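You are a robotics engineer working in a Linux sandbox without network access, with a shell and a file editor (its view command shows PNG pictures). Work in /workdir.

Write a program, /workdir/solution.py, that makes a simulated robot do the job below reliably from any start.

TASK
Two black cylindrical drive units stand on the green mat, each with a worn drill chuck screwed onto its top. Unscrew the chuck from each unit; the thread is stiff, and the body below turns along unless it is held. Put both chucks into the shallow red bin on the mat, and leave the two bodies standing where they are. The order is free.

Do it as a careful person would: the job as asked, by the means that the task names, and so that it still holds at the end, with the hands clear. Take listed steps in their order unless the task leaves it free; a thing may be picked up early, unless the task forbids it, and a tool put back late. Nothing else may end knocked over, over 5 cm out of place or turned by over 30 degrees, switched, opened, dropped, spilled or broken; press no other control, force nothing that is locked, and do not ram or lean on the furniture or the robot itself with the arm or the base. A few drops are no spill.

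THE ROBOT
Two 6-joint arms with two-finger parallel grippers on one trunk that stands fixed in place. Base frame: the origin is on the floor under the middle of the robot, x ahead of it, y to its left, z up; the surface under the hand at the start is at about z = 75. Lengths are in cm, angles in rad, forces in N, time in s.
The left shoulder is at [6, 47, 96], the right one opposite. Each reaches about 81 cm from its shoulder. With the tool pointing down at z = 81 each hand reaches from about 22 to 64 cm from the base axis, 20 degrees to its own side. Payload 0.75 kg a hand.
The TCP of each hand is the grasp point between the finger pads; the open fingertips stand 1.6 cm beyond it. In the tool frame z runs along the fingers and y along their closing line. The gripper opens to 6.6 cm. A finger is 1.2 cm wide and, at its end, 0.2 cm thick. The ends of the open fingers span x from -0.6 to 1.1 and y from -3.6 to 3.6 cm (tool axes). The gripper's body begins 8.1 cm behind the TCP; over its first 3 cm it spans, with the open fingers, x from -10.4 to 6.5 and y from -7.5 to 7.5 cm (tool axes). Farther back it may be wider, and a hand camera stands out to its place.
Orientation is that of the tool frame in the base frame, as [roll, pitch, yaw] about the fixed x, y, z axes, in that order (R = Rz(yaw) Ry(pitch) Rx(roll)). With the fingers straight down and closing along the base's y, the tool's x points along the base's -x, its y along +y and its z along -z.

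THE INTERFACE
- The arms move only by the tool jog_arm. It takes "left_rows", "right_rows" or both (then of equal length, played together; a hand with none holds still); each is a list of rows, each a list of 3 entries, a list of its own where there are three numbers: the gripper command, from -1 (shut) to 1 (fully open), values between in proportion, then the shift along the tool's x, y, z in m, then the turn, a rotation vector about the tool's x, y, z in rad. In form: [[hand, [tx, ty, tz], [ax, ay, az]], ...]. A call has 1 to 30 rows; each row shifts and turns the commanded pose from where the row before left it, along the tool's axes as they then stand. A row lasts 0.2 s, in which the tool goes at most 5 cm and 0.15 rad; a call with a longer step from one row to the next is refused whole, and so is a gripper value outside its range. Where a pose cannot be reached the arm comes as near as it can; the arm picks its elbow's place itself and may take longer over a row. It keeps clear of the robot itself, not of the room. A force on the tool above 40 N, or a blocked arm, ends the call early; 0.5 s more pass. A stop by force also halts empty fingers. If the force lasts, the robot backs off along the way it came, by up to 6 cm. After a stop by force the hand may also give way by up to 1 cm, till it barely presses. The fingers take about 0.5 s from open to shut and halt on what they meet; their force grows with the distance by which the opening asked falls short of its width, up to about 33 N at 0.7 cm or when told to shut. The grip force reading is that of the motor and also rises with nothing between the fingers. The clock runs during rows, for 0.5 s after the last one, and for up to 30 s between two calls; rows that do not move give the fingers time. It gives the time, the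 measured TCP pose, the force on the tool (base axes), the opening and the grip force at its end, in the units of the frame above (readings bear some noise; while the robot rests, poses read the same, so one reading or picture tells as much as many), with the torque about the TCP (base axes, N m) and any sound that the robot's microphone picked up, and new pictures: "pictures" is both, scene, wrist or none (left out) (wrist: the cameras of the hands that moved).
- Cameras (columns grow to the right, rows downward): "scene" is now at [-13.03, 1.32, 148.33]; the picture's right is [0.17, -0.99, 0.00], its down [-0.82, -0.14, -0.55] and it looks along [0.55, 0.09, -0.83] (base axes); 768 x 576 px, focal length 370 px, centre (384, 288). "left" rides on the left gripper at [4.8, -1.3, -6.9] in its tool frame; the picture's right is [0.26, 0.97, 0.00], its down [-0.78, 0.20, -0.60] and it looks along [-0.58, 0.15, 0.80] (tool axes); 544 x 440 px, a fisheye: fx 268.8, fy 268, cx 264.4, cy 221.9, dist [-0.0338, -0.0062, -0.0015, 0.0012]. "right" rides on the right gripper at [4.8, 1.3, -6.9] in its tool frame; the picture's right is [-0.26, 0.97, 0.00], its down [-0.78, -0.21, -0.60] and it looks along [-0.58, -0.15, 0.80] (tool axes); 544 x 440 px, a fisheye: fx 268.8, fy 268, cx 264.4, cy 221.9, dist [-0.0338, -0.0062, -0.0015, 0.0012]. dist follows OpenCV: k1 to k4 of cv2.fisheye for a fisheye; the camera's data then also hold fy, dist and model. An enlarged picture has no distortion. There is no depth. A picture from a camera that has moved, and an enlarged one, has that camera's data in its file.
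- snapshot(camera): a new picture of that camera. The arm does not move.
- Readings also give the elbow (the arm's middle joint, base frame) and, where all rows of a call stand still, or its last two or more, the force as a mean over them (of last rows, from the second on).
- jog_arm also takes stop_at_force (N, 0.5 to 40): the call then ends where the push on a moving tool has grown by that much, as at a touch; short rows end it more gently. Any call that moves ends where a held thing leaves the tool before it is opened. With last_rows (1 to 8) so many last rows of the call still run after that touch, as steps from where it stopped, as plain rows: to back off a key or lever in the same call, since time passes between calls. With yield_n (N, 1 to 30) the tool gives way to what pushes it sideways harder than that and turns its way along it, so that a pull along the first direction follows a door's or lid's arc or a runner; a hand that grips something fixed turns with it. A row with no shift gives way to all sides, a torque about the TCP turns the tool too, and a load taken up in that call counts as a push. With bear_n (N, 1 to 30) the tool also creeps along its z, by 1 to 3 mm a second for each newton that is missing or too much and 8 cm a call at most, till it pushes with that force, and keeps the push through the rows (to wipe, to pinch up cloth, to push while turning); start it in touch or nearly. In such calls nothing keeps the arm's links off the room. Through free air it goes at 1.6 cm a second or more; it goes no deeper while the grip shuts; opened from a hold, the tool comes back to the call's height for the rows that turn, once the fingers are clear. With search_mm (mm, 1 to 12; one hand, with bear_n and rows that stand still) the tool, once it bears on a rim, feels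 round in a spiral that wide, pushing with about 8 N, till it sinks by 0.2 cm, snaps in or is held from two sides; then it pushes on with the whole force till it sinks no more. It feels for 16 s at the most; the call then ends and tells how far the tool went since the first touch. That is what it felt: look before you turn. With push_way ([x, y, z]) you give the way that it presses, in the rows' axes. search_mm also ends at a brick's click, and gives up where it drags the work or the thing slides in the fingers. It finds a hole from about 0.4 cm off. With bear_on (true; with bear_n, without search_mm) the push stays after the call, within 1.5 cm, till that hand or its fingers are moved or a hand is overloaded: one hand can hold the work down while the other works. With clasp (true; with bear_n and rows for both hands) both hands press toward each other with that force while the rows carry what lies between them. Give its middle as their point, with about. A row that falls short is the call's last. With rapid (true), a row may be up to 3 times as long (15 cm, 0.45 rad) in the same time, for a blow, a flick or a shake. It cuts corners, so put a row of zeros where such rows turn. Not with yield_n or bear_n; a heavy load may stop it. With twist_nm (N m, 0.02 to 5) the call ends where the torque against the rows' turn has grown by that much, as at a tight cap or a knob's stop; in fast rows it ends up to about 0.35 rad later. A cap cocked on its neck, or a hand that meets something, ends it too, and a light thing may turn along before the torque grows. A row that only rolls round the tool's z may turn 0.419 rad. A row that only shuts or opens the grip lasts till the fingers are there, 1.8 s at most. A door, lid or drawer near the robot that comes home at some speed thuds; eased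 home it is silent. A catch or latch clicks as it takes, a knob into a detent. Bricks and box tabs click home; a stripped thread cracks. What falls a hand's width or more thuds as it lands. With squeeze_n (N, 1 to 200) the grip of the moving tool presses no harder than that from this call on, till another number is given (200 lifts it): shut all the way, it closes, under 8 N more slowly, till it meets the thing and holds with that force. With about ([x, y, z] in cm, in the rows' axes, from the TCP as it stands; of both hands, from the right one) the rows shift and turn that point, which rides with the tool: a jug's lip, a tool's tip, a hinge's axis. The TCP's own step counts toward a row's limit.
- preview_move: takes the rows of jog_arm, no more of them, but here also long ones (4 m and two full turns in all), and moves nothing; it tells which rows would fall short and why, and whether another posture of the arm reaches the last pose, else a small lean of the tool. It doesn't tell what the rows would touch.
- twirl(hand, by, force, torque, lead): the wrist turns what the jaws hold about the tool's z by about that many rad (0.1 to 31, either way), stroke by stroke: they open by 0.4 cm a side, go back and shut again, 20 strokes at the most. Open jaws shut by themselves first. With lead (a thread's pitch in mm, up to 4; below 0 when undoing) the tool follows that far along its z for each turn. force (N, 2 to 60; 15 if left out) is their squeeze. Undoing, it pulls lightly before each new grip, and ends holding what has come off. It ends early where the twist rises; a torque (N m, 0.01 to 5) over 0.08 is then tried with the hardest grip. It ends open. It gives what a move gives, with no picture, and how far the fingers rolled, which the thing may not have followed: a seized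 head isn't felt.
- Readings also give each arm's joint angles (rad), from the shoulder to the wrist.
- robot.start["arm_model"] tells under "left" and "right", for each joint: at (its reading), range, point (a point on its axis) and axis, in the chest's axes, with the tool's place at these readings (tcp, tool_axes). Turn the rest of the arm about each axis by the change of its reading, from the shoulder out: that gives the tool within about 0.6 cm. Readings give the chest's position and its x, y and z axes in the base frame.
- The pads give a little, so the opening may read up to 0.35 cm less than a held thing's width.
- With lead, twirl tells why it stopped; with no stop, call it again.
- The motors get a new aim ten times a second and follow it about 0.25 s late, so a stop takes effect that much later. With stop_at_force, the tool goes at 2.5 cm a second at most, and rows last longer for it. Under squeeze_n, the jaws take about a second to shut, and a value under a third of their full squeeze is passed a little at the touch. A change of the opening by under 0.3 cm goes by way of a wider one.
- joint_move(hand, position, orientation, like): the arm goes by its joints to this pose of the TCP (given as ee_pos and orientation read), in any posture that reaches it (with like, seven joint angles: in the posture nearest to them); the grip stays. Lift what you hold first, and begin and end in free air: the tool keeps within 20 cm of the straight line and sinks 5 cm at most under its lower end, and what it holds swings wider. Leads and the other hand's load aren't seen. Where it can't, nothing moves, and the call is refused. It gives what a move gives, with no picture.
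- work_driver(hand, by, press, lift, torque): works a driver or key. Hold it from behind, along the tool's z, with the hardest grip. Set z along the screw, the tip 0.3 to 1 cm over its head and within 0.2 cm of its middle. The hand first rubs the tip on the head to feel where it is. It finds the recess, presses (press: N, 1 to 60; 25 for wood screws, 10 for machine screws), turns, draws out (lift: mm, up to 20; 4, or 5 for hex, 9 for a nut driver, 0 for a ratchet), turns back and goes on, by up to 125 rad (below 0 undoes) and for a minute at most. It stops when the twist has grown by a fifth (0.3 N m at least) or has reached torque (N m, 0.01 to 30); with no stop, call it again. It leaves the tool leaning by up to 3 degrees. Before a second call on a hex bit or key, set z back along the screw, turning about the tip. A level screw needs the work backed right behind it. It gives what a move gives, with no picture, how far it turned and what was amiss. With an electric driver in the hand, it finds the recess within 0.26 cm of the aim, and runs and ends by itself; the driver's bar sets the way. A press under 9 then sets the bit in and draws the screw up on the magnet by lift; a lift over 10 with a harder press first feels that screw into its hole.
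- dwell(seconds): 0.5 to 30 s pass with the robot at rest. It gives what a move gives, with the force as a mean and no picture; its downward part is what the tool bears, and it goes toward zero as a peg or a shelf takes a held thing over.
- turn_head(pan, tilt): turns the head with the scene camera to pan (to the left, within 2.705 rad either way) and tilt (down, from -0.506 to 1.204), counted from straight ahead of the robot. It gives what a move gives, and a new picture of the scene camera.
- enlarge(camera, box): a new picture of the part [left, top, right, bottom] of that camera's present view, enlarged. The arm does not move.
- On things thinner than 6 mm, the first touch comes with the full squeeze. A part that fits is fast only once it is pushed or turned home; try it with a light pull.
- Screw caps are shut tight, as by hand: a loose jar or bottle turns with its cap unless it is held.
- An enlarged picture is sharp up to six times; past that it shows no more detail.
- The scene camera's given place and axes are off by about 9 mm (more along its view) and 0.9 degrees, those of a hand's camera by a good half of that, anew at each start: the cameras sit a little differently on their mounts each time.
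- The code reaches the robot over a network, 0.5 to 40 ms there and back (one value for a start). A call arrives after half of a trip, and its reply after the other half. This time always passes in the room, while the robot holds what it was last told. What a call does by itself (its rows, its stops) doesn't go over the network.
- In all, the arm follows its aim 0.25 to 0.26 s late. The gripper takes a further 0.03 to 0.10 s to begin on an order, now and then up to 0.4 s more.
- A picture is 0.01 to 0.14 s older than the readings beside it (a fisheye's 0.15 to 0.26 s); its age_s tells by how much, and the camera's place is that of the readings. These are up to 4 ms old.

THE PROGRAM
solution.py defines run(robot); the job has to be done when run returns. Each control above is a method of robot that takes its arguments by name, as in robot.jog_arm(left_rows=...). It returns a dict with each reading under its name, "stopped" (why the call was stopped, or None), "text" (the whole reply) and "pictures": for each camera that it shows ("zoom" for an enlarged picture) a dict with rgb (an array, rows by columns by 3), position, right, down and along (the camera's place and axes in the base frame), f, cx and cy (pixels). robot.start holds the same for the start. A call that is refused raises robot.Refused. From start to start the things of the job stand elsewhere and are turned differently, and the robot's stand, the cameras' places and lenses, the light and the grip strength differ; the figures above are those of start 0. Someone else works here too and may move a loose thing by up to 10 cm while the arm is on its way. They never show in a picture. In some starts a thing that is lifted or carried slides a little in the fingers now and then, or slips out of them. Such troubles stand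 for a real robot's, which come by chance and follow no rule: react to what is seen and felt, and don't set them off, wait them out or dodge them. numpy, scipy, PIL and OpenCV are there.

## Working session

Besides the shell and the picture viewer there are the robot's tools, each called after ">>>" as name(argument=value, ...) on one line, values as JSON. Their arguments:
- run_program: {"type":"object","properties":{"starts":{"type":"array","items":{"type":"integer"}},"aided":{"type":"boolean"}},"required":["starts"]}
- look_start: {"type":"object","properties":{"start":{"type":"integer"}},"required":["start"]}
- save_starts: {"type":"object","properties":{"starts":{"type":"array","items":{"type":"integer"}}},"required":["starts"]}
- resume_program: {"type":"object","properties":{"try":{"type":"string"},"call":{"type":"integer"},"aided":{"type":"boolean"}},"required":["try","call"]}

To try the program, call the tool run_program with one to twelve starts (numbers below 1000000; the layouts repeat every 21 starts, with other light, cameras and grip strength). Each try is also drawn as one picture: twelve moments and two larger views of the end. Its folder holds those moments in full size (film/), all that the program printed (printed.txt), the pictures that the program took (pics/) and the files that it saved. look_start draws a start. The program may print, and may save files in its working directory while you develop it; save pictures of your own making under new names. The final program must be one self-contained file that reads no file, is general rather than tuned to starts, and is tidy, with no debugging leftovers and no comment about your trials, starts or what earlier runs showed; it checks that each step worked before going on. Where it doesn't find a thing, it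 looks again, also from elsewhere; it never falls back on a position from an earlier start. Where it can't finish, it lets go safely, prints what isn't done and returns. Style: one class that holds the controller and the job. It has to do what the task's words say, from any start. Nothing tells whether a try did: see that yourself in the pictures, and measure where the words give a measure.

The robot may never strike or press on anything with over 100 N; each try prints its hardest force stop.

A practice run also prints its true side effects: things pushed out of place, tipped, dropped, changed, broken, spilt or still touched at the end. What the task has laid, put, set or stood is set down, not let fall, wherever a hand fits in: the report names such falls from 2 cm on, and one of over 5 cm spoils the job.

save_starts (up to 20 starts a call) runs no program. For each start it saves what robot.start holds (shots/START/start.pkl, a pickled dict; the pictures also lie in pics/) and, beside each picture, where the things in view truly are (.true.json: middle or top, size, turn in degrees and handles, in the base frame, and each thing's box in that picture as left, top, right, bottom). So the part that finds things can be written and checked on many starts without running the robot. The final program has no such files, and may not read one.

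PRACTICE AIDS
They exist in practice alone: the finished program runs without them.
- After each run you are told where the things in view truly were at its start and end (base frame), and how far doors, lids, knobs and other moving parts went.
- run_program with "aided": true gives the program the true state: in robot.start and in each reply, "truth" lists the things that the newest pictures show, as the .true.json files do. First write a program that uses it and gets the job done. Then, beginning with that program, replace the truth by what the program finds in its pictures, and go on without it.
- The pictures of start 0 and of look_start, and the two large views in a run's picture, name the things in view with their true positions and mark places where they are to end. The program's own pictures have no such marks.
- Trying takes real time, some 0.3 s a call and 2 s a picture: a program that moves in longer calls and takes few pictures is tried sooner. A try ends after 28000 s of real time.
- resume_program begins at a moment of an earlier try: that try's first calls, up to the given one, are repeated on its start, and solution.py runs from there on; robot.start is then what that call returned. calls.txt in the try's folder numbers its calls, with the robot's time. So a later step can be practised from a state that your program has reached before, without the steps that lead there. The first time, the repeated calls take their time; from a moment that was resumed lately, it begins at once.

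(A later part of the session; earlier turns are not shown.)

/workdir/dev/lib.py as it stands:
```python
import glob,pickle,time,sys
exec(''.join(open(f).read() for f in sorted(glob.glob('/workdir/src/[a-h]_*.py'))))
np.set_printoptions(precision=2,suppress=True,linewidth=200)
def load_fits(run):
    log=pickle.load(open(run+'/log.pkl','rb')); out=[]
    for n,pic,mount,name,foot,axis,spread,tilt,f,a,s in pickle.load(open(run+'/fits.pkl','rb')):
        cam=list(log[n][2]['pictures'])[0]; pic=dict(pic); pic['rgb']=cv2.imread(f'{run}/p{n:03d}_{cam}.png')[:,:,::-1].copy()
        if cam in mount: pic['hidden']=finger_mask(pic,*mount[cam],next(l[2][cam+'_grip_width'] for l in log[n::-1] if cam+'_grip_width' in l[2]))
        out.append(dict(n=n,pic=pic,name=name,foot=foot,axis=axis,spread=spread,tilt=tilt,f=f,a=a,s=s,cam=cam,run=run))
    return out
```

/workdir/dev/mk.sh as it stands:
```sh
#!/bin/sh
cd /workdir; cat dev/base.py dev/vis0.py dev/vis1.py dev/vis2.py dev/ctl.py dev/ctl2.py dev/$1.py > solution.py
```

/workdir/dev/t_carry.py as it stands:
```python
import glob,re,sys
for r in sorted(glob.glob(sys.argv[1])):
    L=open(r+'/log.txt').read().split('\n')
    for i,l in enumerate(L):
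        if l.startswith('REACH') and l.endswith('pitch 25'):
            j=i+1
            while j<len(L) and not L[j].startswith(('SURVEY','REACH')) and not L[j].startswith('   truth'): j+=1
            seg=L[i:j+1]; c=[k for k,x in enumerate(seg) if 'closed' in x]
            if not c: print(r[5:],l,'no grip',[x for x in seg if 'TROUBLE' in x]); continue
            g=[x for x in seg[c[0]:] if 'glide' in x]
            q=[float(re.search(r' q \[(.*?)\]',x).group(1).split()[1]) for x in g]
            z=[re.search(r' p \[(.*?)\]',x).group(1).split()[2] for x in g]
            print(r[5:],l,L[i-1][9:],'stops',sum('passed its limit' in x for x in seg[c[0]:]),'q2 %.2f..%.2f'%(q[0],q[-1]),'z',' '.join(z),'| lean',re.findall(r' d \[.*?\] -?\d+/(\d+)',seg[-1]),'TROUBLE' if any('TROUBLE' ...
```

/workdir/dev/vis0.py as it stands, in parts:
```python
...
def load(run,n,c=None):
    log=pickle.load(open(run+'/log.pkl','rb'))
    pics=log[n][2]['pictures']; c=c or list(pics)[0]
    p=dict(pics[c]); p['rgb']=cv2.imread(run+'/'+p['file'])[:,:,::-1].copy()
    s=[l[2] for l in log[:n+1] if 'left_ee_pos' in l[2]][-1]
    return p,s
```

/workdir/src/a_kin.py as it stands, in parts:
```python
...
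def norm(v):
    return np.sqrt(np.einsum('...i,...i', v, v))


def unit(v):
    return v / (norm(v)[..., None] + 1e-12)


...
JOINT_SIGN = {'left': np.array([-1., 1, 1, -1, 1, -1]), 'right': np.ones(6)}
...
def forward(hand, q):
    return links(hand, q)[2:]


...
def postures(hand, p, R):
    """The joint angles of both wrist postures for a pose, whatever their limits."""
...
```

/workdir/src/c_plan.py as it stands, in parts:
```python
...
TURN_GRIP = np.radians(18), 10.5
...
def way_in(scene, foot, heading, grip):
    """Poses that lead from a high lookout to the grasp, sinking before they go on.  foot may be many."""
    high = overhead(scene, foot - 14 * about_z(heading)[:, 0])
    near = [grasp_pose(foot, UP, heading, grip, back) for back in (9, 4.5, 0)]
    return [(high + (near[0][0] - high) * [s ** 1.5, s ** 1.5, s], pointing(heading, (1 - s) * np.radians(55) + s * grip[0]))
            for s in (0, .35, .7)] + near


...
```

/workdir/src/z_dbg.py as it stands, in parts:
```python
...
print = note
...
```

>>> run_program(starts=[47,50,51,53,54,56,57,59,60,61,62,66], aided=true)

```text
start 47: the program ran to its end; ended at 735 s after 384 calls; force stops 0; side effects: none; picture: runs/032_start47/film.png
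truly, at the start (base frame, cm): drive unit middle [50.8, 1.0, 78.6], turned 44.0 degrees; keyless chuck middle [50.8, 1.0, 85.5], turned 44.0 degrees; parts bin middle [40.1, -23.6, 77.3], turned -53.0 degrees; drive unit middle [69.4, -23.4, 78.6], turned -26.0 degrees; keyless chuck middle [69.4, -23.4, 85.5], turned -26.0 degrees
truly, at the end (base frame, cm): drive unit middle [50.8, 0.6, 78.6], turned 47.0 degrees; keyless chuck middle [35.4, -19.4, 77.5], turned -155.0 degrees; parts bin middle [40.1, -23.6, 77.3], turned -53.0 degrees; drive unit middle [69.4, -22.6, 78.6], turned -21.0 degrees; keyless chuck middle [43.0, -27.1, 77.4], turned -167.0 degrees
Both chucks are in the bin, and the bodies are in their places.
end 385 t732 cpu125

start 50: the program ran to its end; ended at 925 s after 473 calls; force stops 0; side effects: none; picture: runs/032_start50/film.png
truly, at the start (base frame, cm): drive unit middle [65.9, 19.5, 78.6], turned 93.0 degrees; keyless chuck middle [65.9, 19.5, 85.5], turned 93.0 degrees; parts bin middle [37.1, 11.7, 77.3], turned 107.0 degrees; drive unit middle [53.7, 12.0, 78.6], turned -74.0 degrees; keyless chuck middle [53.7, 12.0, 85.5], turned -74.0 degrees
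truly, at the end (base frame, cm): drive unit middle [66.6, 19.0, 78.6], turned 94.0 degrees; keyless chuck middle [37.7, 17.4, 77.4], turned -56.0 degrees; parts bin middle [37.1, 11.7, 77.3], turned 108.0 degrees; drive unit middle [53.9, 12.1, 78.6], turned -70.0 degrees; keyless chuck middle [39.1, 7.4, 77.4], turned -21.0 degrees
TROUBLE 436 the left hand has lost sight of its part
Both chucks are in the bin, and the bodies are in their places.
end 474 t921 cpu170

start 51: the program ran to its end; ended at 947 s after 467 calls; force stops 0; side effects: none; picture: runs/032_start51/film.png
truly, at the start (base frame, cm): drive unit middle [60.2, 25.1, 78.6], turned -83.0 degrees; keyless chuck middle [60.2, 25.1, 85.5], turned -83.0 degrees; parts bin middle [38.6, 13.9, 77.2], turned -105.0 degrees; drive unit middle [56.7, 8.0, 78.6], turned -2.0 degrees; keyless chuck middle [56.7, 8.0, 85.5], turned -2.0 degrees
truly, at the end (base frame, cm): drive unit middle [60.3, 25.2, 78.6], turned -86.0 degrees; keyless chuck middle [37.4, 7.4, 77.3], turned -17.0 degrees; parts bin middle [38.6, 13.8, 77.2], turned -105.0 degrees; drive unit middle [57.5, 8.1, 78.6], turned 1.0 degrees; keyless chuck middle [39.9, 18.4, 77.4], turned 128.0 degrees
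TROUBLE 174 the right hand has lost sight of its part
REFUSED 248 it found no way there; nothing moved
Both chucks are in the bin, and the bodies are in their places.
end 467 t944 cpu189

start 53: the program ran to its end; ended at 865 s after 457 calls; force stops 0; side effects: none; picture: runs/032_start53/film.png
truly, at the start (base frame, cm): drive unit middle [65.4, 10.8, 78.6], turned 56.0 degrees; keyless chuck middle [65.4, 10.8, 85.5], turned 56.0 degrees; parts bin middle [38.9, 0.3, 77.3], turned 0.0 degrees; drive unit middle [61.0, -8.8, 78.6], turned 131.0 degrees; keyless chuck middle [61.0, -8.8, 85.5], turned 131.0 degrees
truly, at the end (base frame, cm): drive unit middle [66.4, 10.6, 78.6], turned 58.0 degrees; keyless chuck middle [34.4, 1.0, 77.5], turned -131.0 degrees; parts bin middle [38.9, 0.3, 77.3], turned 0.0 degrees; drive unit middle [60.8, -8.5, 78.6], turned 129.0 degrees; keyless chuck middle [42.4, -2.4, 77.4], turned -174.0 degrees
Both chucks are in the bin, and the bodies are in their places.
end 458 t861 cpu131

start 54: the program ran to its end; ended at 863 s after 437 calls; force stops 0; side effects: none; picture: runs/032_start54/film.png
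truly, at the start (base frame, cm): drive unit middle [66.8, 22.0, 78.6], turned 116.0 degrees; keyless chuck middle [66.8, 22.0, 85.5], turned 116.0 degrees; parts bin middle [38.5, 10.2, 77.3], turned 127.0 degrees; drive unit middle [58.4, -13.1, 78.6], turned -142.0 degrees; keyless chuck middle [58.4, -13.1, 85.5], turned -142.0 degrees
truly, at the end (base frame, cm): drive unit middle [67.3, 22.0, 78.6], turned 116.0 degrees; keyless chuck middle [38.1, 12.4, 77.5], turned 177.0 degrees; parts bin middle [38.5, 10.2, 77.3], turned 127.0 degrees; drive unit middle [58.9, -13.0, 78.6], turned -141.0 degrees; keyless chuck middle [44.1, 5.4, 77.4], turned 90.0 degrees
Both chucks are in the bin, and the bodies are in their places.
end 438 t859 cpu157

start 56: the program ran to its end; ended at 1017 s after 525 calls; force stops 2, the hardest at 40 N; side effects: none; picture: runs/032_start56/film.png
truly, at the start (base frame, cm): drive unit middle [59.1, 8.9, 78.6], turned 154.0 degrees; keyless chuck middle [59.1, 8.9, 85.5], turned 154.0 degrees; parts bin middle [38.1, -0.9, 77.3], turned -87.0 degrees; drive unit middle [61.5, -19.9, 78.6], turned -151.0 degrees; keyless chuck middle [61.5, -19.9, 85.5], turned -151.0 degrees
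truly, at the end (base frame, cm): drive unit middle [59.9, 9.3, 78.6], turned 161.0 degrees; keyless chuck middle [37.7, 5.4, 77.4], turned -2.0 degrees; parts bin middle [38.1, -0.8, 77.3], turned -87.0 degrees; drive unit middle [62.0, -19.4, 78.6], turned -151.0 degrees; keyless chuck middle [37.9, -4.6, 77.4], turned -4.0 degrees
TROUBLE 9 the part is out of the left hand's reach
Both chucks are in the bin, and the bodies are in their places.
end 526 t1013 cpu174

start 57: the program ran to its end; ended at 642 s after 336 calls; force stops 0; side effects: none; picture: runs/032_start57/film.png
truly, at the start (base frame, cm): drive unit middle [51.2, 11.2, 78.6], turned -22.0 degrees; keyless chuck middle [51.2, 11.2, 85.5], turned -22.0 degrees; parts bin middle [37.9, -10.8, 77.2], turned -98.0 degrees; drive unit middle [53.9, -6.8, 78.6], turned 46.0 degrees; keyless chuck middle [53.9, -6.8, 85.5], turned 46.0 degrees
truly, at the end (base frame, cm): drive unit middle [51.7, 11.1, 78.6], turned -22.0 degrees; keyless chuck middle [40.6, -4.6, 77.4], turned 164.0 degrees; parts bin middle [37.9, -10.7, 77.2], turned -97.0 degrees; drive unit middle [53.7, -7.3, 78.6], turned 44.0 degrees; keyless chuck middle [35.7, -12.2, 78.4], turned 158.0 degrees
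Both chucks are in the bin, and the bodies are in their places.
end 337 t638 cpu107

start 59: the program ran to its end; ended at 760 s after 404 calls; force stops 0; side effects: none; picture: runs/032_start59/film.png
truly, at the start (base frame, cm): drive unit middle [61.0, 27.8, 78.6], turned 25.0 degrees; keyless chuck middle [61.0, 27.8, 85.5], turned 25.0 degrees; parts bin middle [38.2, 24.6, 77.3], turned 123.0 degrees; drive unit middle [56.9, 0.9, 78.6], turned 5.0 degrees; keyless chuck middle [56.9, 0.9, 85.5], turned 5.0 degrees
truly, at the end (base frame, cm): drive unit middle [61.1, 28.3, 78.6], turned 28.0 degrees; keyless chuck middle [35.9, 29.0, 77.5], turned -158.0 degrees; parts bin middle [38.3, 24.6, 77.3], turned 122.0 degrees; drive unit middle [56.9, 0.8, 78.6], turned 1.0 degrees; keyless chuck middle [42.9, 19.7, 77.4], turned -1.0 degrees
Both chucks are in the bin, and the bodies are in their places.
end 405 t756 cpu112

start 60: the program ran to its end; ended at 804 s after 423 calls; force stops 0; side effects: none; picture: runs/032_start60/film.png
truly, at the start (base frame, cm): drive unit middle [60.3, 8.9, 78.6], turned -147.0 degrees; keyless chuck middle [60.3, 8.9, 85.5], turned -147.0 degrees; parts bin middle [37.4, -1.0, 77.3], turned 56.0 degrees; drive unit middle [54.5, -24.8, 78.6], turned -176.0 degrees; keyless chuck middle [54.5, -24.8, 85.5], turned -176.0 degrees
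truly, at the end (base frame, cm): drive unit middle [61.1, 9.3, 78.6], turned -146.0 degrees; keyless chuck middle [35.6, -7.3, 77.4], turned 153.0 degrees; parts bin middle [37.4, -1.1, 77.3], turned 56.0 degrees; drive unit middle [55.0, -23.8, 78.6], turned -178.0 degrees; keyless chuck middle [41.1, 3.3, 77.4], turned -64.0 degrees
Both chucks are in the bin, and the bodies are in their places.
end 424 t800 cpu129

start 61: the program ran to its end; ended at 819 s after 415 calls; force stops 0; side effects: none; picture: runs/032_start61/film.png
truly, at the start (base frame, cm): drive unit middle [62.0, 9.9, 78.6], turned -141.0 degrees; keyless chuck middle [62.0, 9.9, 85.5], turned -141.0 degrees; parts bin middle [37.2, -15.9, 77.3], turned -87.0 degrees; drive unit middle [59.5, -4.4, 78.6], turned -100.0 degrees; keyless chuck middle [59.5, -4.4, 85.5], turned -100.0 degrees
truly, at the end (base frame, cm): drive unit middle [62.6, 9.9, 78.6], turned -139.0 degrees; keyless chuck middle [37.8, -19.4, 77.4], turned 11.0 degrees; parts bin middle [37.2, -15.8, 77.3], turned -87.0 degrees; drive unit middle [60.0, -3.9, 78.6], turned -99.0 degrees; keyless chuck middle [36.8, -9.6, 77.4], turned 9.0 degrees
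Both chucks are in the bin, and the bodies are in their places.
end 416 t816 cpu148

start 62: the program ran to its end; ended at 744 s after 384 calls; force stops 0; side effects: none; picture: runs/032_start62/film.png
truly, at the start (base frame, cm): drive unit middle [56.8, 18.0, 78.6], turned 60.0 degrees; keyless chuck middle [56.8, 18.0, 85.5], turned 60.0 degrees; parts bin middle [41.7, 17.4, 77.2], turned -105.0 degrees; drive unit middle [50.3, -1.1, 78.6], turned 135.0 degrees; keyless chuck middle [50.3, -1.1, 85.5], turned 135.0 degrees
truly, at the end (base frame, cm): drive unit middle [57.5, 17.8, 78.6], turned 58.0 degrees; keyless chuck middle [39.0, 11.9, 77.3], turned 156.0 degrees; parts bin middle [41.7, 17.3, 77.2], turned -105.0 degrees; drive unit middle [51.3, -2.2, 78.6], turned 134.0 degrees; keyless chuck middle [42.6, 22.9, 77.4], turned -57.0 degrees
Both chucks are in the bin, and the bodies are in their places.
end 385 t740 cpu142

start 66: the program ran to its end; ended at 1094 s after 563 calls; force stops 0; side effects: none; picture: runs/032_start66/film.png
truly, at the start (base frame, cm): drive unit middle [55.5, 18.0, 78.6], turned -153.0 degrees; keyless chuck middle [55.5, 18.0, 85.5], turned -153.0 degrees; parts bin middle [40.8, 3.3, 77.3], turned -111.0 degrees; drive unit middle [55.5, 5.0, 78.6], turned 105.0 degrees; keyless chuck middle [55.5, 5.0, 85.5], turned 105.0 degrees
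truly, at the end (base frame, cm): drive unit middle [49.0, 23.3, 78.6], turned -155.0 degrees; keyless chuck middle [38.8, -2.7, 77.4], turned -26.0 degrees; parts bin middle [40.7, 3.3, 77.3], turned -111.0 degrees; drive unit middle [55.4, 4.8, 78.6], turned 110.0 degrees; keyless chuck middle [42.0, 6.9, 77.4], turned 176.0 degrees
TROUBLE 501 the left hand has lost sight of its part
Both chucks are in the bin, and the bodies are in their places.
end 564 t1090 cpu205
```

```bash
cd /workdir; grep -E "SURVEY|SLIDE|REACH|UNSCREW|DELIVER|FETCH|TROUBLE|truth 50" runs/032_start66/log.txt | sed 's/array//g' | cut -c1-150 | tail -24; python3 dev/t_someone.py 'runs/032*';  python3 dev/t_carry.py 'runs/032*' | cut -c1-260; grep -B6 -A6 "REFUSED" runs/032_start51/log.txt | cut -c1-180
```

```text
REACH 250 left heading -80 pitch 25
SURVEY 287 bin [41.5   2.82] 70 contents 144 1 ('B', ([61.24, 31.13]), ([57.26,  4.72])) ('U', ([57.17,  0.84]), ([57.01, 18.19]))
UNSCREW 287
REACH 287 right heading 80 pitch 24
REACH 296 left heading -80 pitch 18
DELIVER 423
SURVEY 446 bin [41.49  2.81] 69 contents 259 2 ('B', ([61.24, 31.13]), ([57.26,  4.72])) ('B', ([57.11,  0.61]), ([57.01, 18.19]))
SLIDE 446 [61.24 31.13] [61. 36.]
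REACH 446 left heading 30 pitch 24
SURVEY 470 bin [41.49  2.67] 69 contents 259 2 ('B', ([61.02, 36.56]), ([57.26,  4.72])) ('B', ([57.12,  0.61]), ([57.01, 18.19]))
SLIDE 470 [57.12  0.61] [57.01 18.19]
REACH 470 left heading -40 pitch 58
SURVEY 496 bin [41.49  2.81] 69 contents 261 2 ('B', ([61.03, 36.57]), ([57.26,  4.72])) ('B', ([57.1, 18.9]), ([57.01, 18.19]))
SLIDE 496 [57.1 18.9] [46. 21.]
REACH 496 left heading -60 pitch 43
TROUBLE 501 the left hand has lost sight of its part
   truth 502 d [49.0, 23.3, 78.6] -155/0 k [38.8, -2.7, 77.4] -26/90 p [40.7, 3.3, 77.3] -111/0 d [59.7, 35.8, 78.6] 107/0 k [42.0, 6.9, 77.4] 176/90
SURVEY 510 bin [41.56  2.73] 69 contents 259 2 ('B', ([61.03, 36.57]), ([57.26,  4.72])) ('B', ([50.14, 23.59]), ([50.14, 23.59]))
SLIDE 510 [61.03 36.57] [57.26  4.72]
REACH 510 left heading -30 pitch 58
SURVEY 540 bin [41.49  2.67] 69 contents 261 2 ('B', ([57.39,  2.94]), ([57.26,  4.72])) ('B', ([50.14, 23.59]), ([50.14, 23.59]))
SLIDE 540 [57.39  2.94] [57.26  4.72]
REACH 540 left heading -40 pitch 58
SURVEY 563 bin [41.5  2.8] 69 contents 261 2 ('B', ([57.17,  4.54]), ([57.26,  4.72])) ('B', ([50.14, 23.58]), ([50.14, 23.59]))
runs/032_start50 428 437 drive unit [49.6 25.3] -> [array([66.6, 19. ]), array([54.5, 30. ])] near 8
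runs/032_start51 166 175 drive unit [54.1 -1.4] -> [array([60.2, 25.1]), array([53.3, -8.5])] near 9
runs/032_start61 167 186 drive unit [49.8  3.6] -> [array([62. ,  9.9]), array([ 64.1, -10.4])] near 7
runs/032_start66 493 502 drive unit [55.6 18.7] -> [array([49. , 23.3]), array([59.7, 35.8])] near 9
032_start47 REACH 149 right heading -10 pitch 25  [ 72.41 -24.94] [43. -3.] stops 0 q2 1.45..1.36 z 83.4 83.3 83.2 83.6 83.3 83.3 83.2 83.2 83.3 83.1 | lean ['0', '1'] 
032_start53 REACH 194 right heading 60 pitch 25  [59.76 -9.76] [56.5 -1.5] stops 0 q2 1.31..1.15 z 84.5 84.5 84.4 84.5 | lean ['0', '2'] 
032_start54 REACH 192 left heading -60 pitch 25  [66.78 21.76] [55.  3.] stops 0 q2 1.37..1.42 z 83.8 83.9 84. 84. 83.9 83.9 83.8 | lean ['1', '0'] 
032_start62 REACH 166 left heading -80 pitch 25  [59.06 19.36] [55.   1.5] stops 0 q2 1.38..1.24 z 83.5 83. 83.1 83.1 83.2 83.1 | lean ['1', '0'] 
032_start66 REACH 250 left heading -80 pitch 25  [45.46 30.13] [56.5  1.5] stops 0 q2 2.03..1.03 z 85. 85. 85. 85. 84.9 84.9 85. 85. 84.9 | lean ['7', '0'] 
   fit 245 U foot [52.82 -0.75 75.07] moved [-0.09 -0.09  0.13] tilt [ 2.5 -0.1] score 0.35
  glide 246 r t519 p [52.5 -0.4 79.1] miss [-0.54  0.25 -0.24] qmiss [ 9 -4 13 -2 -1 -1] tau [-0.8  1.1 -1.2] q [ 1.13  1.01  1.44  0.93 -1.93] w 6.58
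  glide 247 r t520 p [52.8 -0.5 79.4] miss [-0.18  0.11  0.1 ] qmiss [ 2 -4  6  5  2 -5] tau [ 0.5 -1.   0.1] q [ 1.13  1.01  1.45  0.93 -1.93] w 6.58
  offset [-0.83 -0.08  0.07] [-0.83 -0.08  0.07]
  closed right 4.24
REACH 248 left heading -90 pitch 18
REFUSED 248 it found no way there; nothing moved
A step failed: it found no way there; nothing moved
  glide 249 r t523 p [52.9 -0.5 79.4] miss [ 0.05 -0.01  0.04] qmiss [ 0 -1  0  0 -1 -2] tau [-0.8 -0.6 -1.5] q [ 1.13  1.01  1.44  0.93 -1.93] w 4.24
  glide 251 r t528 p [ 50.8 -14.6  96. ] miss [0.3  0.08 0.84] qmiss [ -2  -8 -12   5   1  -6] tau [-0.1  0.4  2. ] q [ 0.52  1.29  0.63  1.12 -1.36] w 6.58
  glide 252 r t533 p [ 30.4 -34.  118.1] miss [-0.52 -0.18  1.02] qmiss [ -6 -28  -8   0   1  -2] tau [-0.1  1.  -0.4] q [-0.73  2.04  0.63  1.12 -1.37] w 6.58
   fit 256 U foot [37.26 -5.   74.97] moved [-2.95  0.28 -0.03] tilt [-0.  0.] score 0.10
   fit 256 B foot [41.58 -5.42 73.2 ] moved [ 1.37 -0.14 -1.8 ] tilt [0. 0.] score 0.55
```

```bash
cd /workdir; grep -l REFUSED runs/0[23]*/log.txt; grep -B2 -A3 "REFUSED" runs/02*/log.txt | cut -c1-200 | head -20; sed -n 246,252p runs/032_start51/calls.txt; python3 - <<'EOF'
exec(open('/workdir/dev/lib.py').read())
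W=[]
for run in sorted(glob.glob('runs/0[23][12567]_start*')):
    log=pickle.load(open(run+'/log.pkl','rb')); last=log[0][2]
    for n,(name,k,r) in enumerate(log):
        if name=='joint_move' and n>3:
            h=k['hand']; q0=np.delete(last[h+'_joint angles'],2)*JOINT_SIGN[h]; q=np.delete(k['like'],2)*JOINT_SIGN[h]; q1=np.delete(r[h+'_joint angles'],2)*JOINT_SIGN[h]
            P=np.array([forward(h,t)[0] for t in np.linspace(q0,q,30)]); d=P-P[0]; u=unit(d[-1]); t=(d@u).clip(0,norm(d[-1]))
            W.append((norm(d-np.outer(t,u)).max(),min(P[0,2],P[-1,2])-P[:,2].min(),r['clock']-last['clock'],abs(q1-q).max(),*q0[3:],*q[3:]))
        if 'left_ee_pos' in r: last=r
W=np.array(W); print(len(W)); print(W[np.argsort(-W[:,0])[:5]]); print(W[np.argsort(-W[:,1])[:5]]); print(W[np.argsort(-W[:,3])[:4]])
scene=dict(shelf=57.5)
for q in postures('left',*way_in(scene,np.array([52.8,-.7,75]),np.radians(-90),TURN_GRIP)[0]): print(q)
EOF
```

```text
runs/024_start38/log.txt
runs/032_start51/log.txt
runs/024_start38/log.txt-  closed right 4.21
runs/024_start38/log.txt-REACH 266 left heading -105 pitch 18
runs/024_start38/log.txt:REFUSED 266 it found no way there; nothing moved
runs/024_start38/log.txt-A step failed: it found no way there; nothing moved
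runs/024_start38/log.txt-  glide 267 r t543 p [46.7  5.9 79.4] miss [-0.05  0.09  0.05] qmiss [0 0 0 0 0 0] tau [ 0.9 -0.3 -0.9] q [ 0.96  1.39  2.34  0.48 -2.62] w 4.21
runs/024_start38/log.txt-  glide 269 r t547 p [42.5 -6.5 95.7] miss [-0.2  -0.03  0.04] qmiss [ 3 -7  8 -4 -2  1] tau [-0.5  0.6 -2. ] q [ 0.35  1.57  0.42  0.71 -0.73] w 6.59
246 518.7 s jog_arm
247 520.0 s jog_arm
248 521.4 s jog_arm
249 522.7 s jog_arm
250 524.5 s jog_arm
251 527.8 s jog_arm
252 533.2 s jog_arm
1048
[[27.59  0.    5.    0.01  2.88 -1.58 -1.99  0.    1.5   0.  ]
 [27.47  0.    4.4   0.02 -2.88 -1.57  1.64  0.    1.5   0.  ]
 [27.15  0.    4.6   0.02 -2.88 -1.52  1.7   0.    1.5   0.  ]
 [27.13  0.    4.5   0.02 -2.88 -1.56  1.71  0.    1.5   0.  ]
 [26.77  0.    4.9   0.01  2.84 -1.5  -1.66  0.    1.5   0.  ]]
[[ 0.74  0.01 26.8   0.01  0.    1.5  -0.    0.54  1.58 -2.09]
 [ 0.88  0.01 12.4   0.01 -0.    1.5   0.01 -0.6   1.53  1.84]
 [ 0.76  0.    2.3   0.01  0.55  1.58 -2.11  0.    1.5   0.  ]
 [ 1.25  0.   11.4   0.01  0.    1.5   0.    0.59  1.1  -1.25]
 [21.98  0.    3.9   0.01 -0.    1.5   0.01  2.52 -1.08 -1.8 ]]
[[16.49  0.   15.2   3.15  0.    1.5  -0.   -2.65 -0.63  2.31]
 [ 2.58  0.   14.5   0.02  0.    1.5  -0.   -0.56  0.64  0.96]
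 [ 1.98  0.   11.2   0.02  0.    1.5  -0.    0.54  0.79 -0.99]
 [ 1.89  0.   11.7   0.02 -0.01  1.5   0.01 -0.5   0.78  0.9 ]]
[-0.47  0.5   1.3  -0.61  1.11  1.31]
[-0.47  0.5   1.3   2.53 -1.11 -1.83]
```

```bash
cd /workdir && wc -l src/*.py && cat src/mk.sh && cat src/a_kin.py
```

```text
  141 src/a_kin.py
  196 src/b_vis.py
  158 src/b_wsurvey.py
  308 src/c_plan.py
  514 src/d_ctl.py
   43 src/x1.py
   46 src/x2.py
    2 src/x3.py
   17 src/x4.py
   11 src/x5.py
    4 src/y_run.py
  109 src/z_dbg.py
 1549 total
#!/bin/sh
cd /workdir/src
if [ "$1" = final ]; then cat [a-h]_*.py y_run.py > ../solution.py; else cat [a-h]_*.py z_dbg.py $1.py > ../solution.py; fi
python3 -m py_compile ../solution.py
"""Unscrew the chucks from two drive units, lay them in the red bin and leave the bodies in their places.

Lengths are in cm, angles in rad.  The foot of a part is the point of its axis that would lie on the
mat if it were part of a standing unit.
"""
import cv2
import numpy as np
from scipy.optimize import minimize
from scipy.spatial.transform import Rotation

# ---------------------------------------------------------------- geometry

UP = np.array([0., 0., 1.])
MAT = 75.
NEAR = 1.5          # a body this near to where it stood is in its place


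def norm(v):
    return np.sqrt(np.einsum('...i,...i', v, v))


def unit(v):
    return v / (norm(v)[..., None] + 1e-12)


def turn(vector):
    return Rotation.from_rotvec(vector).as_matrix()


def turn_vector(matrix):
    return Rotation.from_matrix(matrix).as_rotvec()


def about_y(a):
    c, s = np.cos(a), np.sin(a)
    return np.array([[c, 0, s], [0, 1., 0], [-s, 0, c]])


def about_z(a):
    c, s = np.cos(a), np.sin(a)
    return np.array([[c, -s, 0], [s, c, 0], [0, 0, 1.]])


def leaning(axis):
    """The shortest turn that takes the vertical to this axis."""
    return turn(unit(np.cross(UP, axis)) * np.arccos(np.clip(axis[2], -1, 1)))


def pointing(heading, pitch):
    """Tool axes with the fingers toward heading, pitched down, and a level closing line."""
    return about_z(heading) @ about_y(np.pi / 2 + pitch)


def heading_of(v):
    return np.arctan2(v[1], v[0])


def through(stations, step=2., angle=.1):
    """Evenly spaced poses on the straight ways from one pose to the next, without the very first."""
    poses = []
    for (p, R), (P, Q) in zip(stations, stations[1:]):
        v = turn_vector(R.T @ Q)
        shares = np.linspace(0, 1, int(max(norm(P - p) / step, norm(v) / angle)) + 2)[1:, None]
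        poses += zip(p + (P - p) * shares, R @ turn(v * shares))
    return poses


def shifted(poses, by):
    return [(p + by, R) for p, R in poses]


# ---------------------------------------------------------------- the arms

OTHER = {'left': 'right', 'right': 'left'}
SIDE = {'left': -1, 'right': 1}
SHOULDER = {'left': np.array([6., 47., 96.]), 'right': np.array([6., -47., 96.])}
JOINT_SIGN = {'left': np.array([-1., 1, 1, -1, 1, -1]), 'right': np.ones(6)}
UPPER_ARM, BEND, FOREARM, HAND = np.hypot(5.955, 30), np.arctan2(5.955, 30), 30., 19.97
JOINT_MIN = np.array([-3., -1.8, .04, -3., -1.8, -3.])
JOINT_MAX = np.array([3., 1.2, 3.05, 3., 2.15, 3.])
STIFFNESS = np.array([100., 155., 230., 23., 37., 12.])         # N m / rad
FRICTION_BACK = np.array([-.5, -3.9, -2.1, -.28, -.28, -.13])    # N m at which a joint starts to move
FRICTION_ON = np.array([.5, 2.3, 2.1, .28, .28, .13])


def links(hand, q):
    """Elbow, wrist, TCP and tool axes at these joint angles."""
    waist = about_z(q[0])
    elbow = SHOULDER[hand] + (waist @ about_y(q[1] + BEND))[:, 2] * UPPER_ARM
    fore = waist @ about_y(q[1] + q[2])
    wrist = elbow + fore[:, 2] * FOREARM
    R = fore @ about_z(q[3]) @ about_y(q[4]) @ about_z(q[5])
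    return elbow, wrist, wrist + HAND * R[:, 2], R


def forward(hand, q):
    return links(hand, q)[2:]


def jacobian(hand, q, link):
    """Metres per rad that the wrist (link 1) or the TCP (link 2) moves with each joint."""
    return np.array([links(hand, q + d)[link] - links(hand, q)[link] for d in np.eye(6) * 1e-5]) * 1e3


def postures(hand, p, R):
    """The joint angles of both wrist postures for a pose, whatever their limits."""
    w = p - HAND * R[:, 2] - SHOULDER[hand]
    c = (w @ w - UPPER_ARM ** 2 - FOREARM ** 2) / (2 * UPPER_ARM * FOREARM)
    if abs(c) > 1:
        return []
    bend, waist = np.arccos(c), heading_of(w)
    upper = np.arctan2(norm(w[:2]), w[2]) - np.arctan2(FOREARM * np.sin(bend), UPPER_ARM + FOREARM * c)
    M = (about_z(waist) @ about_y(upper + bend)).T @ R
    return [np.array([waist, upper - BEND, bend + BEND, np.arctan2(s * M[1, 2], s * M[0, 2]),
                      s * np.arccos(np.clip(M[2, 2], -1, 1)), np.arctan2(s * M[2, 1], -s * M[2, 0])]) for s in (1, -1)]


def joint_path(hand, poses, q):
    """The joint angles that follow these poses on from q, or None if one is out of reach."""
    path = []
    for pose in poses:
        found = postures(hand, *pose)
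        if not found:
            return None
        q = min(found, key=lambda option: np.abs(option - q).sum())
        path.append(q)


def raised(hand, p, R, height):
    """The pose so much higher to which the shoulder lifts the arm, without folding the elbow against its friction."""
    arm = p - HAND * R[:, 2] - SHOULDER[hand]
    return p - arm + unit(arm + height * UP) * (norm(arm) + .03 * height), R


def strain(path):
    """Above zero where a joint path nears a limit, a straight elbow or a straight wrist."""
    if path is None:
        return np.inf
    return max((JOINT_MIN + .1 - path).max(), (path - JOINT_MAX + .03).max(), .85 - path[:, 2].min(),
               .28 - np.abs(path[:, 4]).min(), np.abs(np.diff(path, axis=0)).max(initial=0) - 1.)
```

```bash
cd /workdir && cat src/b_vis.py
```

```text
# ---------------------------------------------------------------- pictures

def camera_axes(picture):
    return np.array([picture['right'], picture['down'], picture['along']])


def lens(picture, v):
    """Pixels of points given in the camera's frame."""
    if 'dist' not in picture:
        return [picture['cx'], picture['cy']] + picture['f'] * v[..., :2] / v[..., 2:]
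    r = np.hypot(v[..., 0], v[..., 1]) + 1e-9
    t, k = np.arctan2(r, v[..., 2]), picture['dist']
    d = t * np.polyval([*k[::-1], 1], t * t) / r
    return np.stack([picture['cx'] + picture['f'] * d * v[..., 0], picture['cy'] + picture['fy'] * d * v[..., 1]], -1)


def project(picture, points):
    return lens(picture, (points - np.asarray(picture['position'])) @ camera_axes(picture).T)


def sample(image, at):
    flat = at.reshape(at.shape[0], -1, 2).astype(np.float32)
    return cv2.remap(image, flat, None, cv2.INTER_LINEAR).reshape(at.shape[:-1] + image.shape[2:])


def edge_maps(rgb, blur, hidden):
    """Direction of the edges, with and without sign, scaled by the strongest edge nearby."""
    image = cv2.GaussianBlur(np.log(rgb.astype(np.float32) + 15), (0, 0), blur)
    gx, gy = cv2.Sobel(image, -1, 1, 0) * (blur / 8), cv2.Sobel(image, -1, 0, 1) * (blur / 8)
    xx, yy, xy = (gx * gx).mean(2), (gy * gy).mean(2), (gx * gy).mean(2)
    size = 2 * int(1.5 * blur + .5) + 1
    peak = cv2.dilate(xx + yy, np.ones((size, size), np.uint8)) + .03 ** 2
    maps = np.dstack([(xx - yy) / peak, 2 * xy / peak, gx.mean(2) / np.sqrt(peak), gy.mean(2) / np.sqrt(peak)])
    maps[hidden] = 0
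    return maps.astype(np.float32)


def edge_match(maps, at, normal, polarity):
    m, nx, ny = sample(maps, at), normal[..., 0], normal[..., 1]
    plain = m[..., 0] * (nx * nx - ny * ny) + m[..., 1] * 2 * nx * ny
    signed = (m[..., 2] * nx + m[..., 3] * ny) * polarity
    return np.where(polarity == 0, plain, signed * np.abs(signed))


def fit(picture, place, outline, spread, blurs, tries=4000, seeds=40):
    """The parameters that lay a model's outline on the picture's edges, and how well it lies there.

    place(x, points) gives model points in the camera's frame for each row of x.  outline(x) gives
    the edge points, their tangents, the sign of each edge and some points that must look dark.
    """
    spread = np.asarray(spread, float)
    hidden = picture.get('hidden', np.zeros(picture['rgb'].shape[:2], bool))
    shown = (~hidden).astype(np.float32)
    bright = np.clip((cv2.GaussianBlur(picture['rgb'].astype(np.float32).mean(2), (0, 0), 1.5) - 90) / 60, 0, 1) * shown
    x = np.random.default_rng(0).normal(size=(tries, len(spread))) * spread
    x[0] = 0
    points, tangents, polarity, dark = outline(x[0])

    def contour(x):
        at = lens(picture, place(x, points))
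        way = unit(lens(picture, place(x, points + .05 * tangents)) - at)
        return at, way[..., ::-1] * [1, -1]

    def score(x):
        at, normal = contour(x)
        s = edge_match(maps, at, normal, polarity).mean(1) / np.maximum(sample(shown, at).mean(1), .7)
        if len(dark):
            s -= .6 * sample(bright, lens(picture, place(x, dark))).mean(1)
        return s - .005 * ((x / spread) ** 2).sum(1)

    for level, blur in enumerate(blurs):
        maps = edge_maps(picture['rgb'], blur, hidden)
        if level == 0:
            scores = np.concatenate([score(part) for part in np.array_split(x, 1 + tries // 1500)])
        x = x[np.argsort(-scores)[:600]]
        marks, keep = lens(picture, place(x, points[::10])), [0]
        for i in range(1, len(x)):
            if len(keep) < max(seeds >> level, 2) and np.abs(marks[keep] - marks[i]).mean((1, 2)).min() > .6 * blur:
                keep.append(i)
        x = x[keep]
        if level:
            points, tangents, polarity, dark = outline(x[0])
        steps = np.linspace(-2.5, 2.5, 15) * blur
        for _ in range(4):
            at, normal = contour(x)
            across = normal[:, :, None]
            match = edge_match(maps, at[:, :, None] + steps[:, None] * across, across, polarity[:, None]).clip(0)
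            pull = (match * np.exp(-.5 * (steps / (2.5 * blur)) ** 2)) ** 6
            miss = (pull * steps).sum(2) / (pull.sum(2) + 1e-12)
            weight = match.max(2) / (1 + (miss / blur) ** 2) / blur ** 2
            J = np.stack([((lens(picture, place(x + d, points)) - at) * normal).sum(2) * 100
                          for d in np.diag(spread) / 100], 2)
            JW = (J * weight[..., None]).transpose(0, 2, 1)
            x = x + spread * np.linalg.solve(JW @ J + np.eye(len(spread)),
                                             JW @ miss[..., None] - (x / spread)[..., None])[..., 0]
        scores = score(x)
    return x[np.argmax(scores)], scores.max()


# Edges of a finger, from its jaw's place: the back, the tip, the pad's long side and the window in the pad.
FINGER = np.array([[(1.56, 1.72, -1.9), (.86, .235, 1.6)], [(.86, -.05, 1.6), (-.08, -.05, 1.6)],
                   [(-.08, -.05, 1.6), (-2.4, .58, -4.9)], [(.22, .13, -.3), (-1.58, .63, -5.4)],
                   [(-1.58, .63, -5.44), (1.8, .63, -5.45)], [(.28, .13, -.3), (1.11, .52, -4.25)]])


def fit_mount(picture, place, axes, width):
    """A hand camera's true place and axes in the tool frame, from the fingers that it sees, and their score."""
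    edges = np.vstack([(FINGER + [0, width / 2, 0]) * [1, side, 1] for side in (1, -1)])
    points = np.linspace(edges[:, 0], edges[:, 1], 12)[1:-1].reshape(-1, 3)
    model = points, np.tile(unit(edges[:, 1] - edges[:, 0]), (10, 1)), np.zeros(len(points)), []
    x, score = fit(picture, lambda x, at: (at - place - x[:, None, :3]) @ (axes @ turn(x[:, 3:])).transpose(0, 2, 1),
                   lambda x: model, [.5] * 3 + [.006] * 3, (5, 3, 1.5, 1), tries=3000, seeds=32)
    return place + x[:3], axes @ turn(x[3:]), score


def finger_mask(picture, place, axes, width):
    """The pixels of a hand camera that show its own fingers or lie outside its round view."""
    height, length = picture['rgb'].shape[:2]
    mask = cv2.circle(np.ones((height, length), np.uint8), (length // 2, height // 2), 248, 0, -1)
    corners = np.array([(.9, .25, 1.65), (.9, -.1, 1.65), (-.1, -.1, 1.65), (-.1, .25, 1.65), (2.1, 2.9, -4.2),
                        (3.1, 3.1, -5.4), (3.1, .6, -5.4), (-2.6, .6, -5.4), (-2.6, 3.1, -5.4), (-2, .8, -7), (2.2, .8, -7)])
    for side in (1, -1):
        v = (corners + [0, width / 2, 0]) * [1, side, 1]
        edges = np.linspace(v[:, None], v[None], 5).reshape(-1, 3)
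        cv2.fillConvexPoly(mask, cv2.convexHull(lens(picture, (edges - place) @ axes.T).astype(np.int32)), 1)
    return cv2.dilate(mask, np.ones((5, 5), np.uint8)) > 0


# Profiles of the parts: height, radius, and the edge that shows there going upward
# (1 dark to bright, -1 bright to dark, 0 either, None no edge).
BODY = [(1.8, 2.29, None), (5.05, 2.29, None), (5.15, 2.24, 1), (7.12, 1.58, 0), (7.13, .55, None), (8.2, .55, 0)]
CHUCK = [(7.21, 1.96, 0), (7.4, 2.07, None), (9.19, 2.08, 0), (11.75, 2.08, None), (11.83, 1.97, 0), (13., 1.03, 0)]
UNIT = BODY[:3] + [(7.12, 1.58, -1), (7.21, 1.96, -1), *CHUCK[1:4], (11.83, 1.97, 1), CHUCK[5]]


def solid_outline(shape, out, up):
    """The outline of a round part for an eye at (out, 0, up) in the part's own frame."""
    h, r = np.array([ring[:2] for ring in shape]).T
    edges = []
    for i in range(len(h) - 1):
        c = (r[i] + (r[i + 1] - r[i]) / (h[i + 1] - h[i]) * (up - h[i])) / out
        if abs(c) < 1 and h[i + 1] - h[i] > .5:
            for a in (np.arccos(c), -np.arccos(c)):
                p, q = (np.array([r[k] * np.cos(a), r[k] * np.sin(a), h[k]]) for k in (i, i + 1))
                edges += [(at, unit(q - p), 0) for at in np.linspace(p, q, int((h[i + 1] - h[i]) * 3) + 3)[1:-1]]
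    for z, radius, sign in shape:
        if sign is not None:
            edges += [([radius * np.cos(a), radius * np.sin(a), z], [-np.sin(a), np.cos(a), 0], sign)
                      for a in np.linspace(-np.pi, np.pi, int(radius * 16), endpoint=False)]
    points, tangents, polarity = (np.array(column) for column in zip(*edges))
    dark = np.array([[np.interp(z, h, r) * np.cos(a), np.interp(z, h, r) * np.sin(a), z]
                     for z in (2.5, 3.5, 4.5, 8, 10, 11) if h[0] < z < h[-1] for a in (-.9, -.45, 0, .45, .9)])

    def visible(at):
        way = at[:, None] + np.geomspace(.3, 14, 24)[:, None] * unit([out, 0, up] - at)[:, None]
        return (norm(way[..., :2]) > np.interp(way[..., 2], h, r, -1, -1) - .05).all(1)

    seen = visible(points)
    return points[seen], tangents[seen], polarity[seen], dark[visible(dark)]


def facing(foot, axis, eye):
    """A part's frame with x toward the eye, and how far out and up the eye is in it."""
    up = ((eye - foot) * axis).sum(-1, keepdims=True)
    out = eye - foot - up * axis
    return np.stack([unit(out), np.cross(axis, unit(out)), axis], -2), norm(out), up[..., 0]


def fit_solid(picture, shape, foot, axis, spread, tilt, ways=np.eye(3), **options):
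    """Foot, axis and score of a round part expected within tilt of this axis, and spread (cm) of this place along three ways."""
    eye, axes = np.asarray(picture['position']), camera_axes(picture)
    middle = (shape[0][0] + shape[-1][0]) / 2
    across = facing(foot, axis, eye)[0][:2]

    def pose(x):
        tilted = unit(axis + x[..., 3:] @ across)
        return foot + x[..., :3] @ ways + middle * (axis - tilted), tilted

    def place(x, points):
        feet, tilted = pose(x)
        return points @ (facing(feet, tilted, eye)[0] @ axes.T) + ((feet - eye) @ axes.T)[:, None]

    scale = picture['f'] / norm(foot + middle * axis - eye)
    x, score = fit(picture, place, lambda x: solid_outline(shape, *facing(*pose(x), eye)[1:]),
                   np.r_[np.broadcast_to(spread, 3), tilt, tilt], [max(b * scale, .9) for b in (.35, .2, .11, .06)], **options)
    return *pose(x), score


def fit_part(picture, part, foot, axis, spread, tilt, **options):
    """Like fit_solid.  A loose chuck's foot is on the mat under its middle, and it has an axis of its own."""
    if part['shape'] is not CHUCK:
        return fit_solid(picture, part['shape'], foot, axis, spread, tilt, **options)
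    middle, height = (CHUCK[0][0] + CHUCK[-1][0]) / 2, 2.9 if part['along'][2] > .7 else 2.1
    dimmed = dict(picture, rgb=.6 * picture['rgb'])         # its sides shine when it lies
    at, along, score = fit_solid(dimmed, CHUCK, foot + height * UP - middle * part['along'], part['along'], spread, .15, **options)
    return at + middle * along - height * UP, UP, score
```

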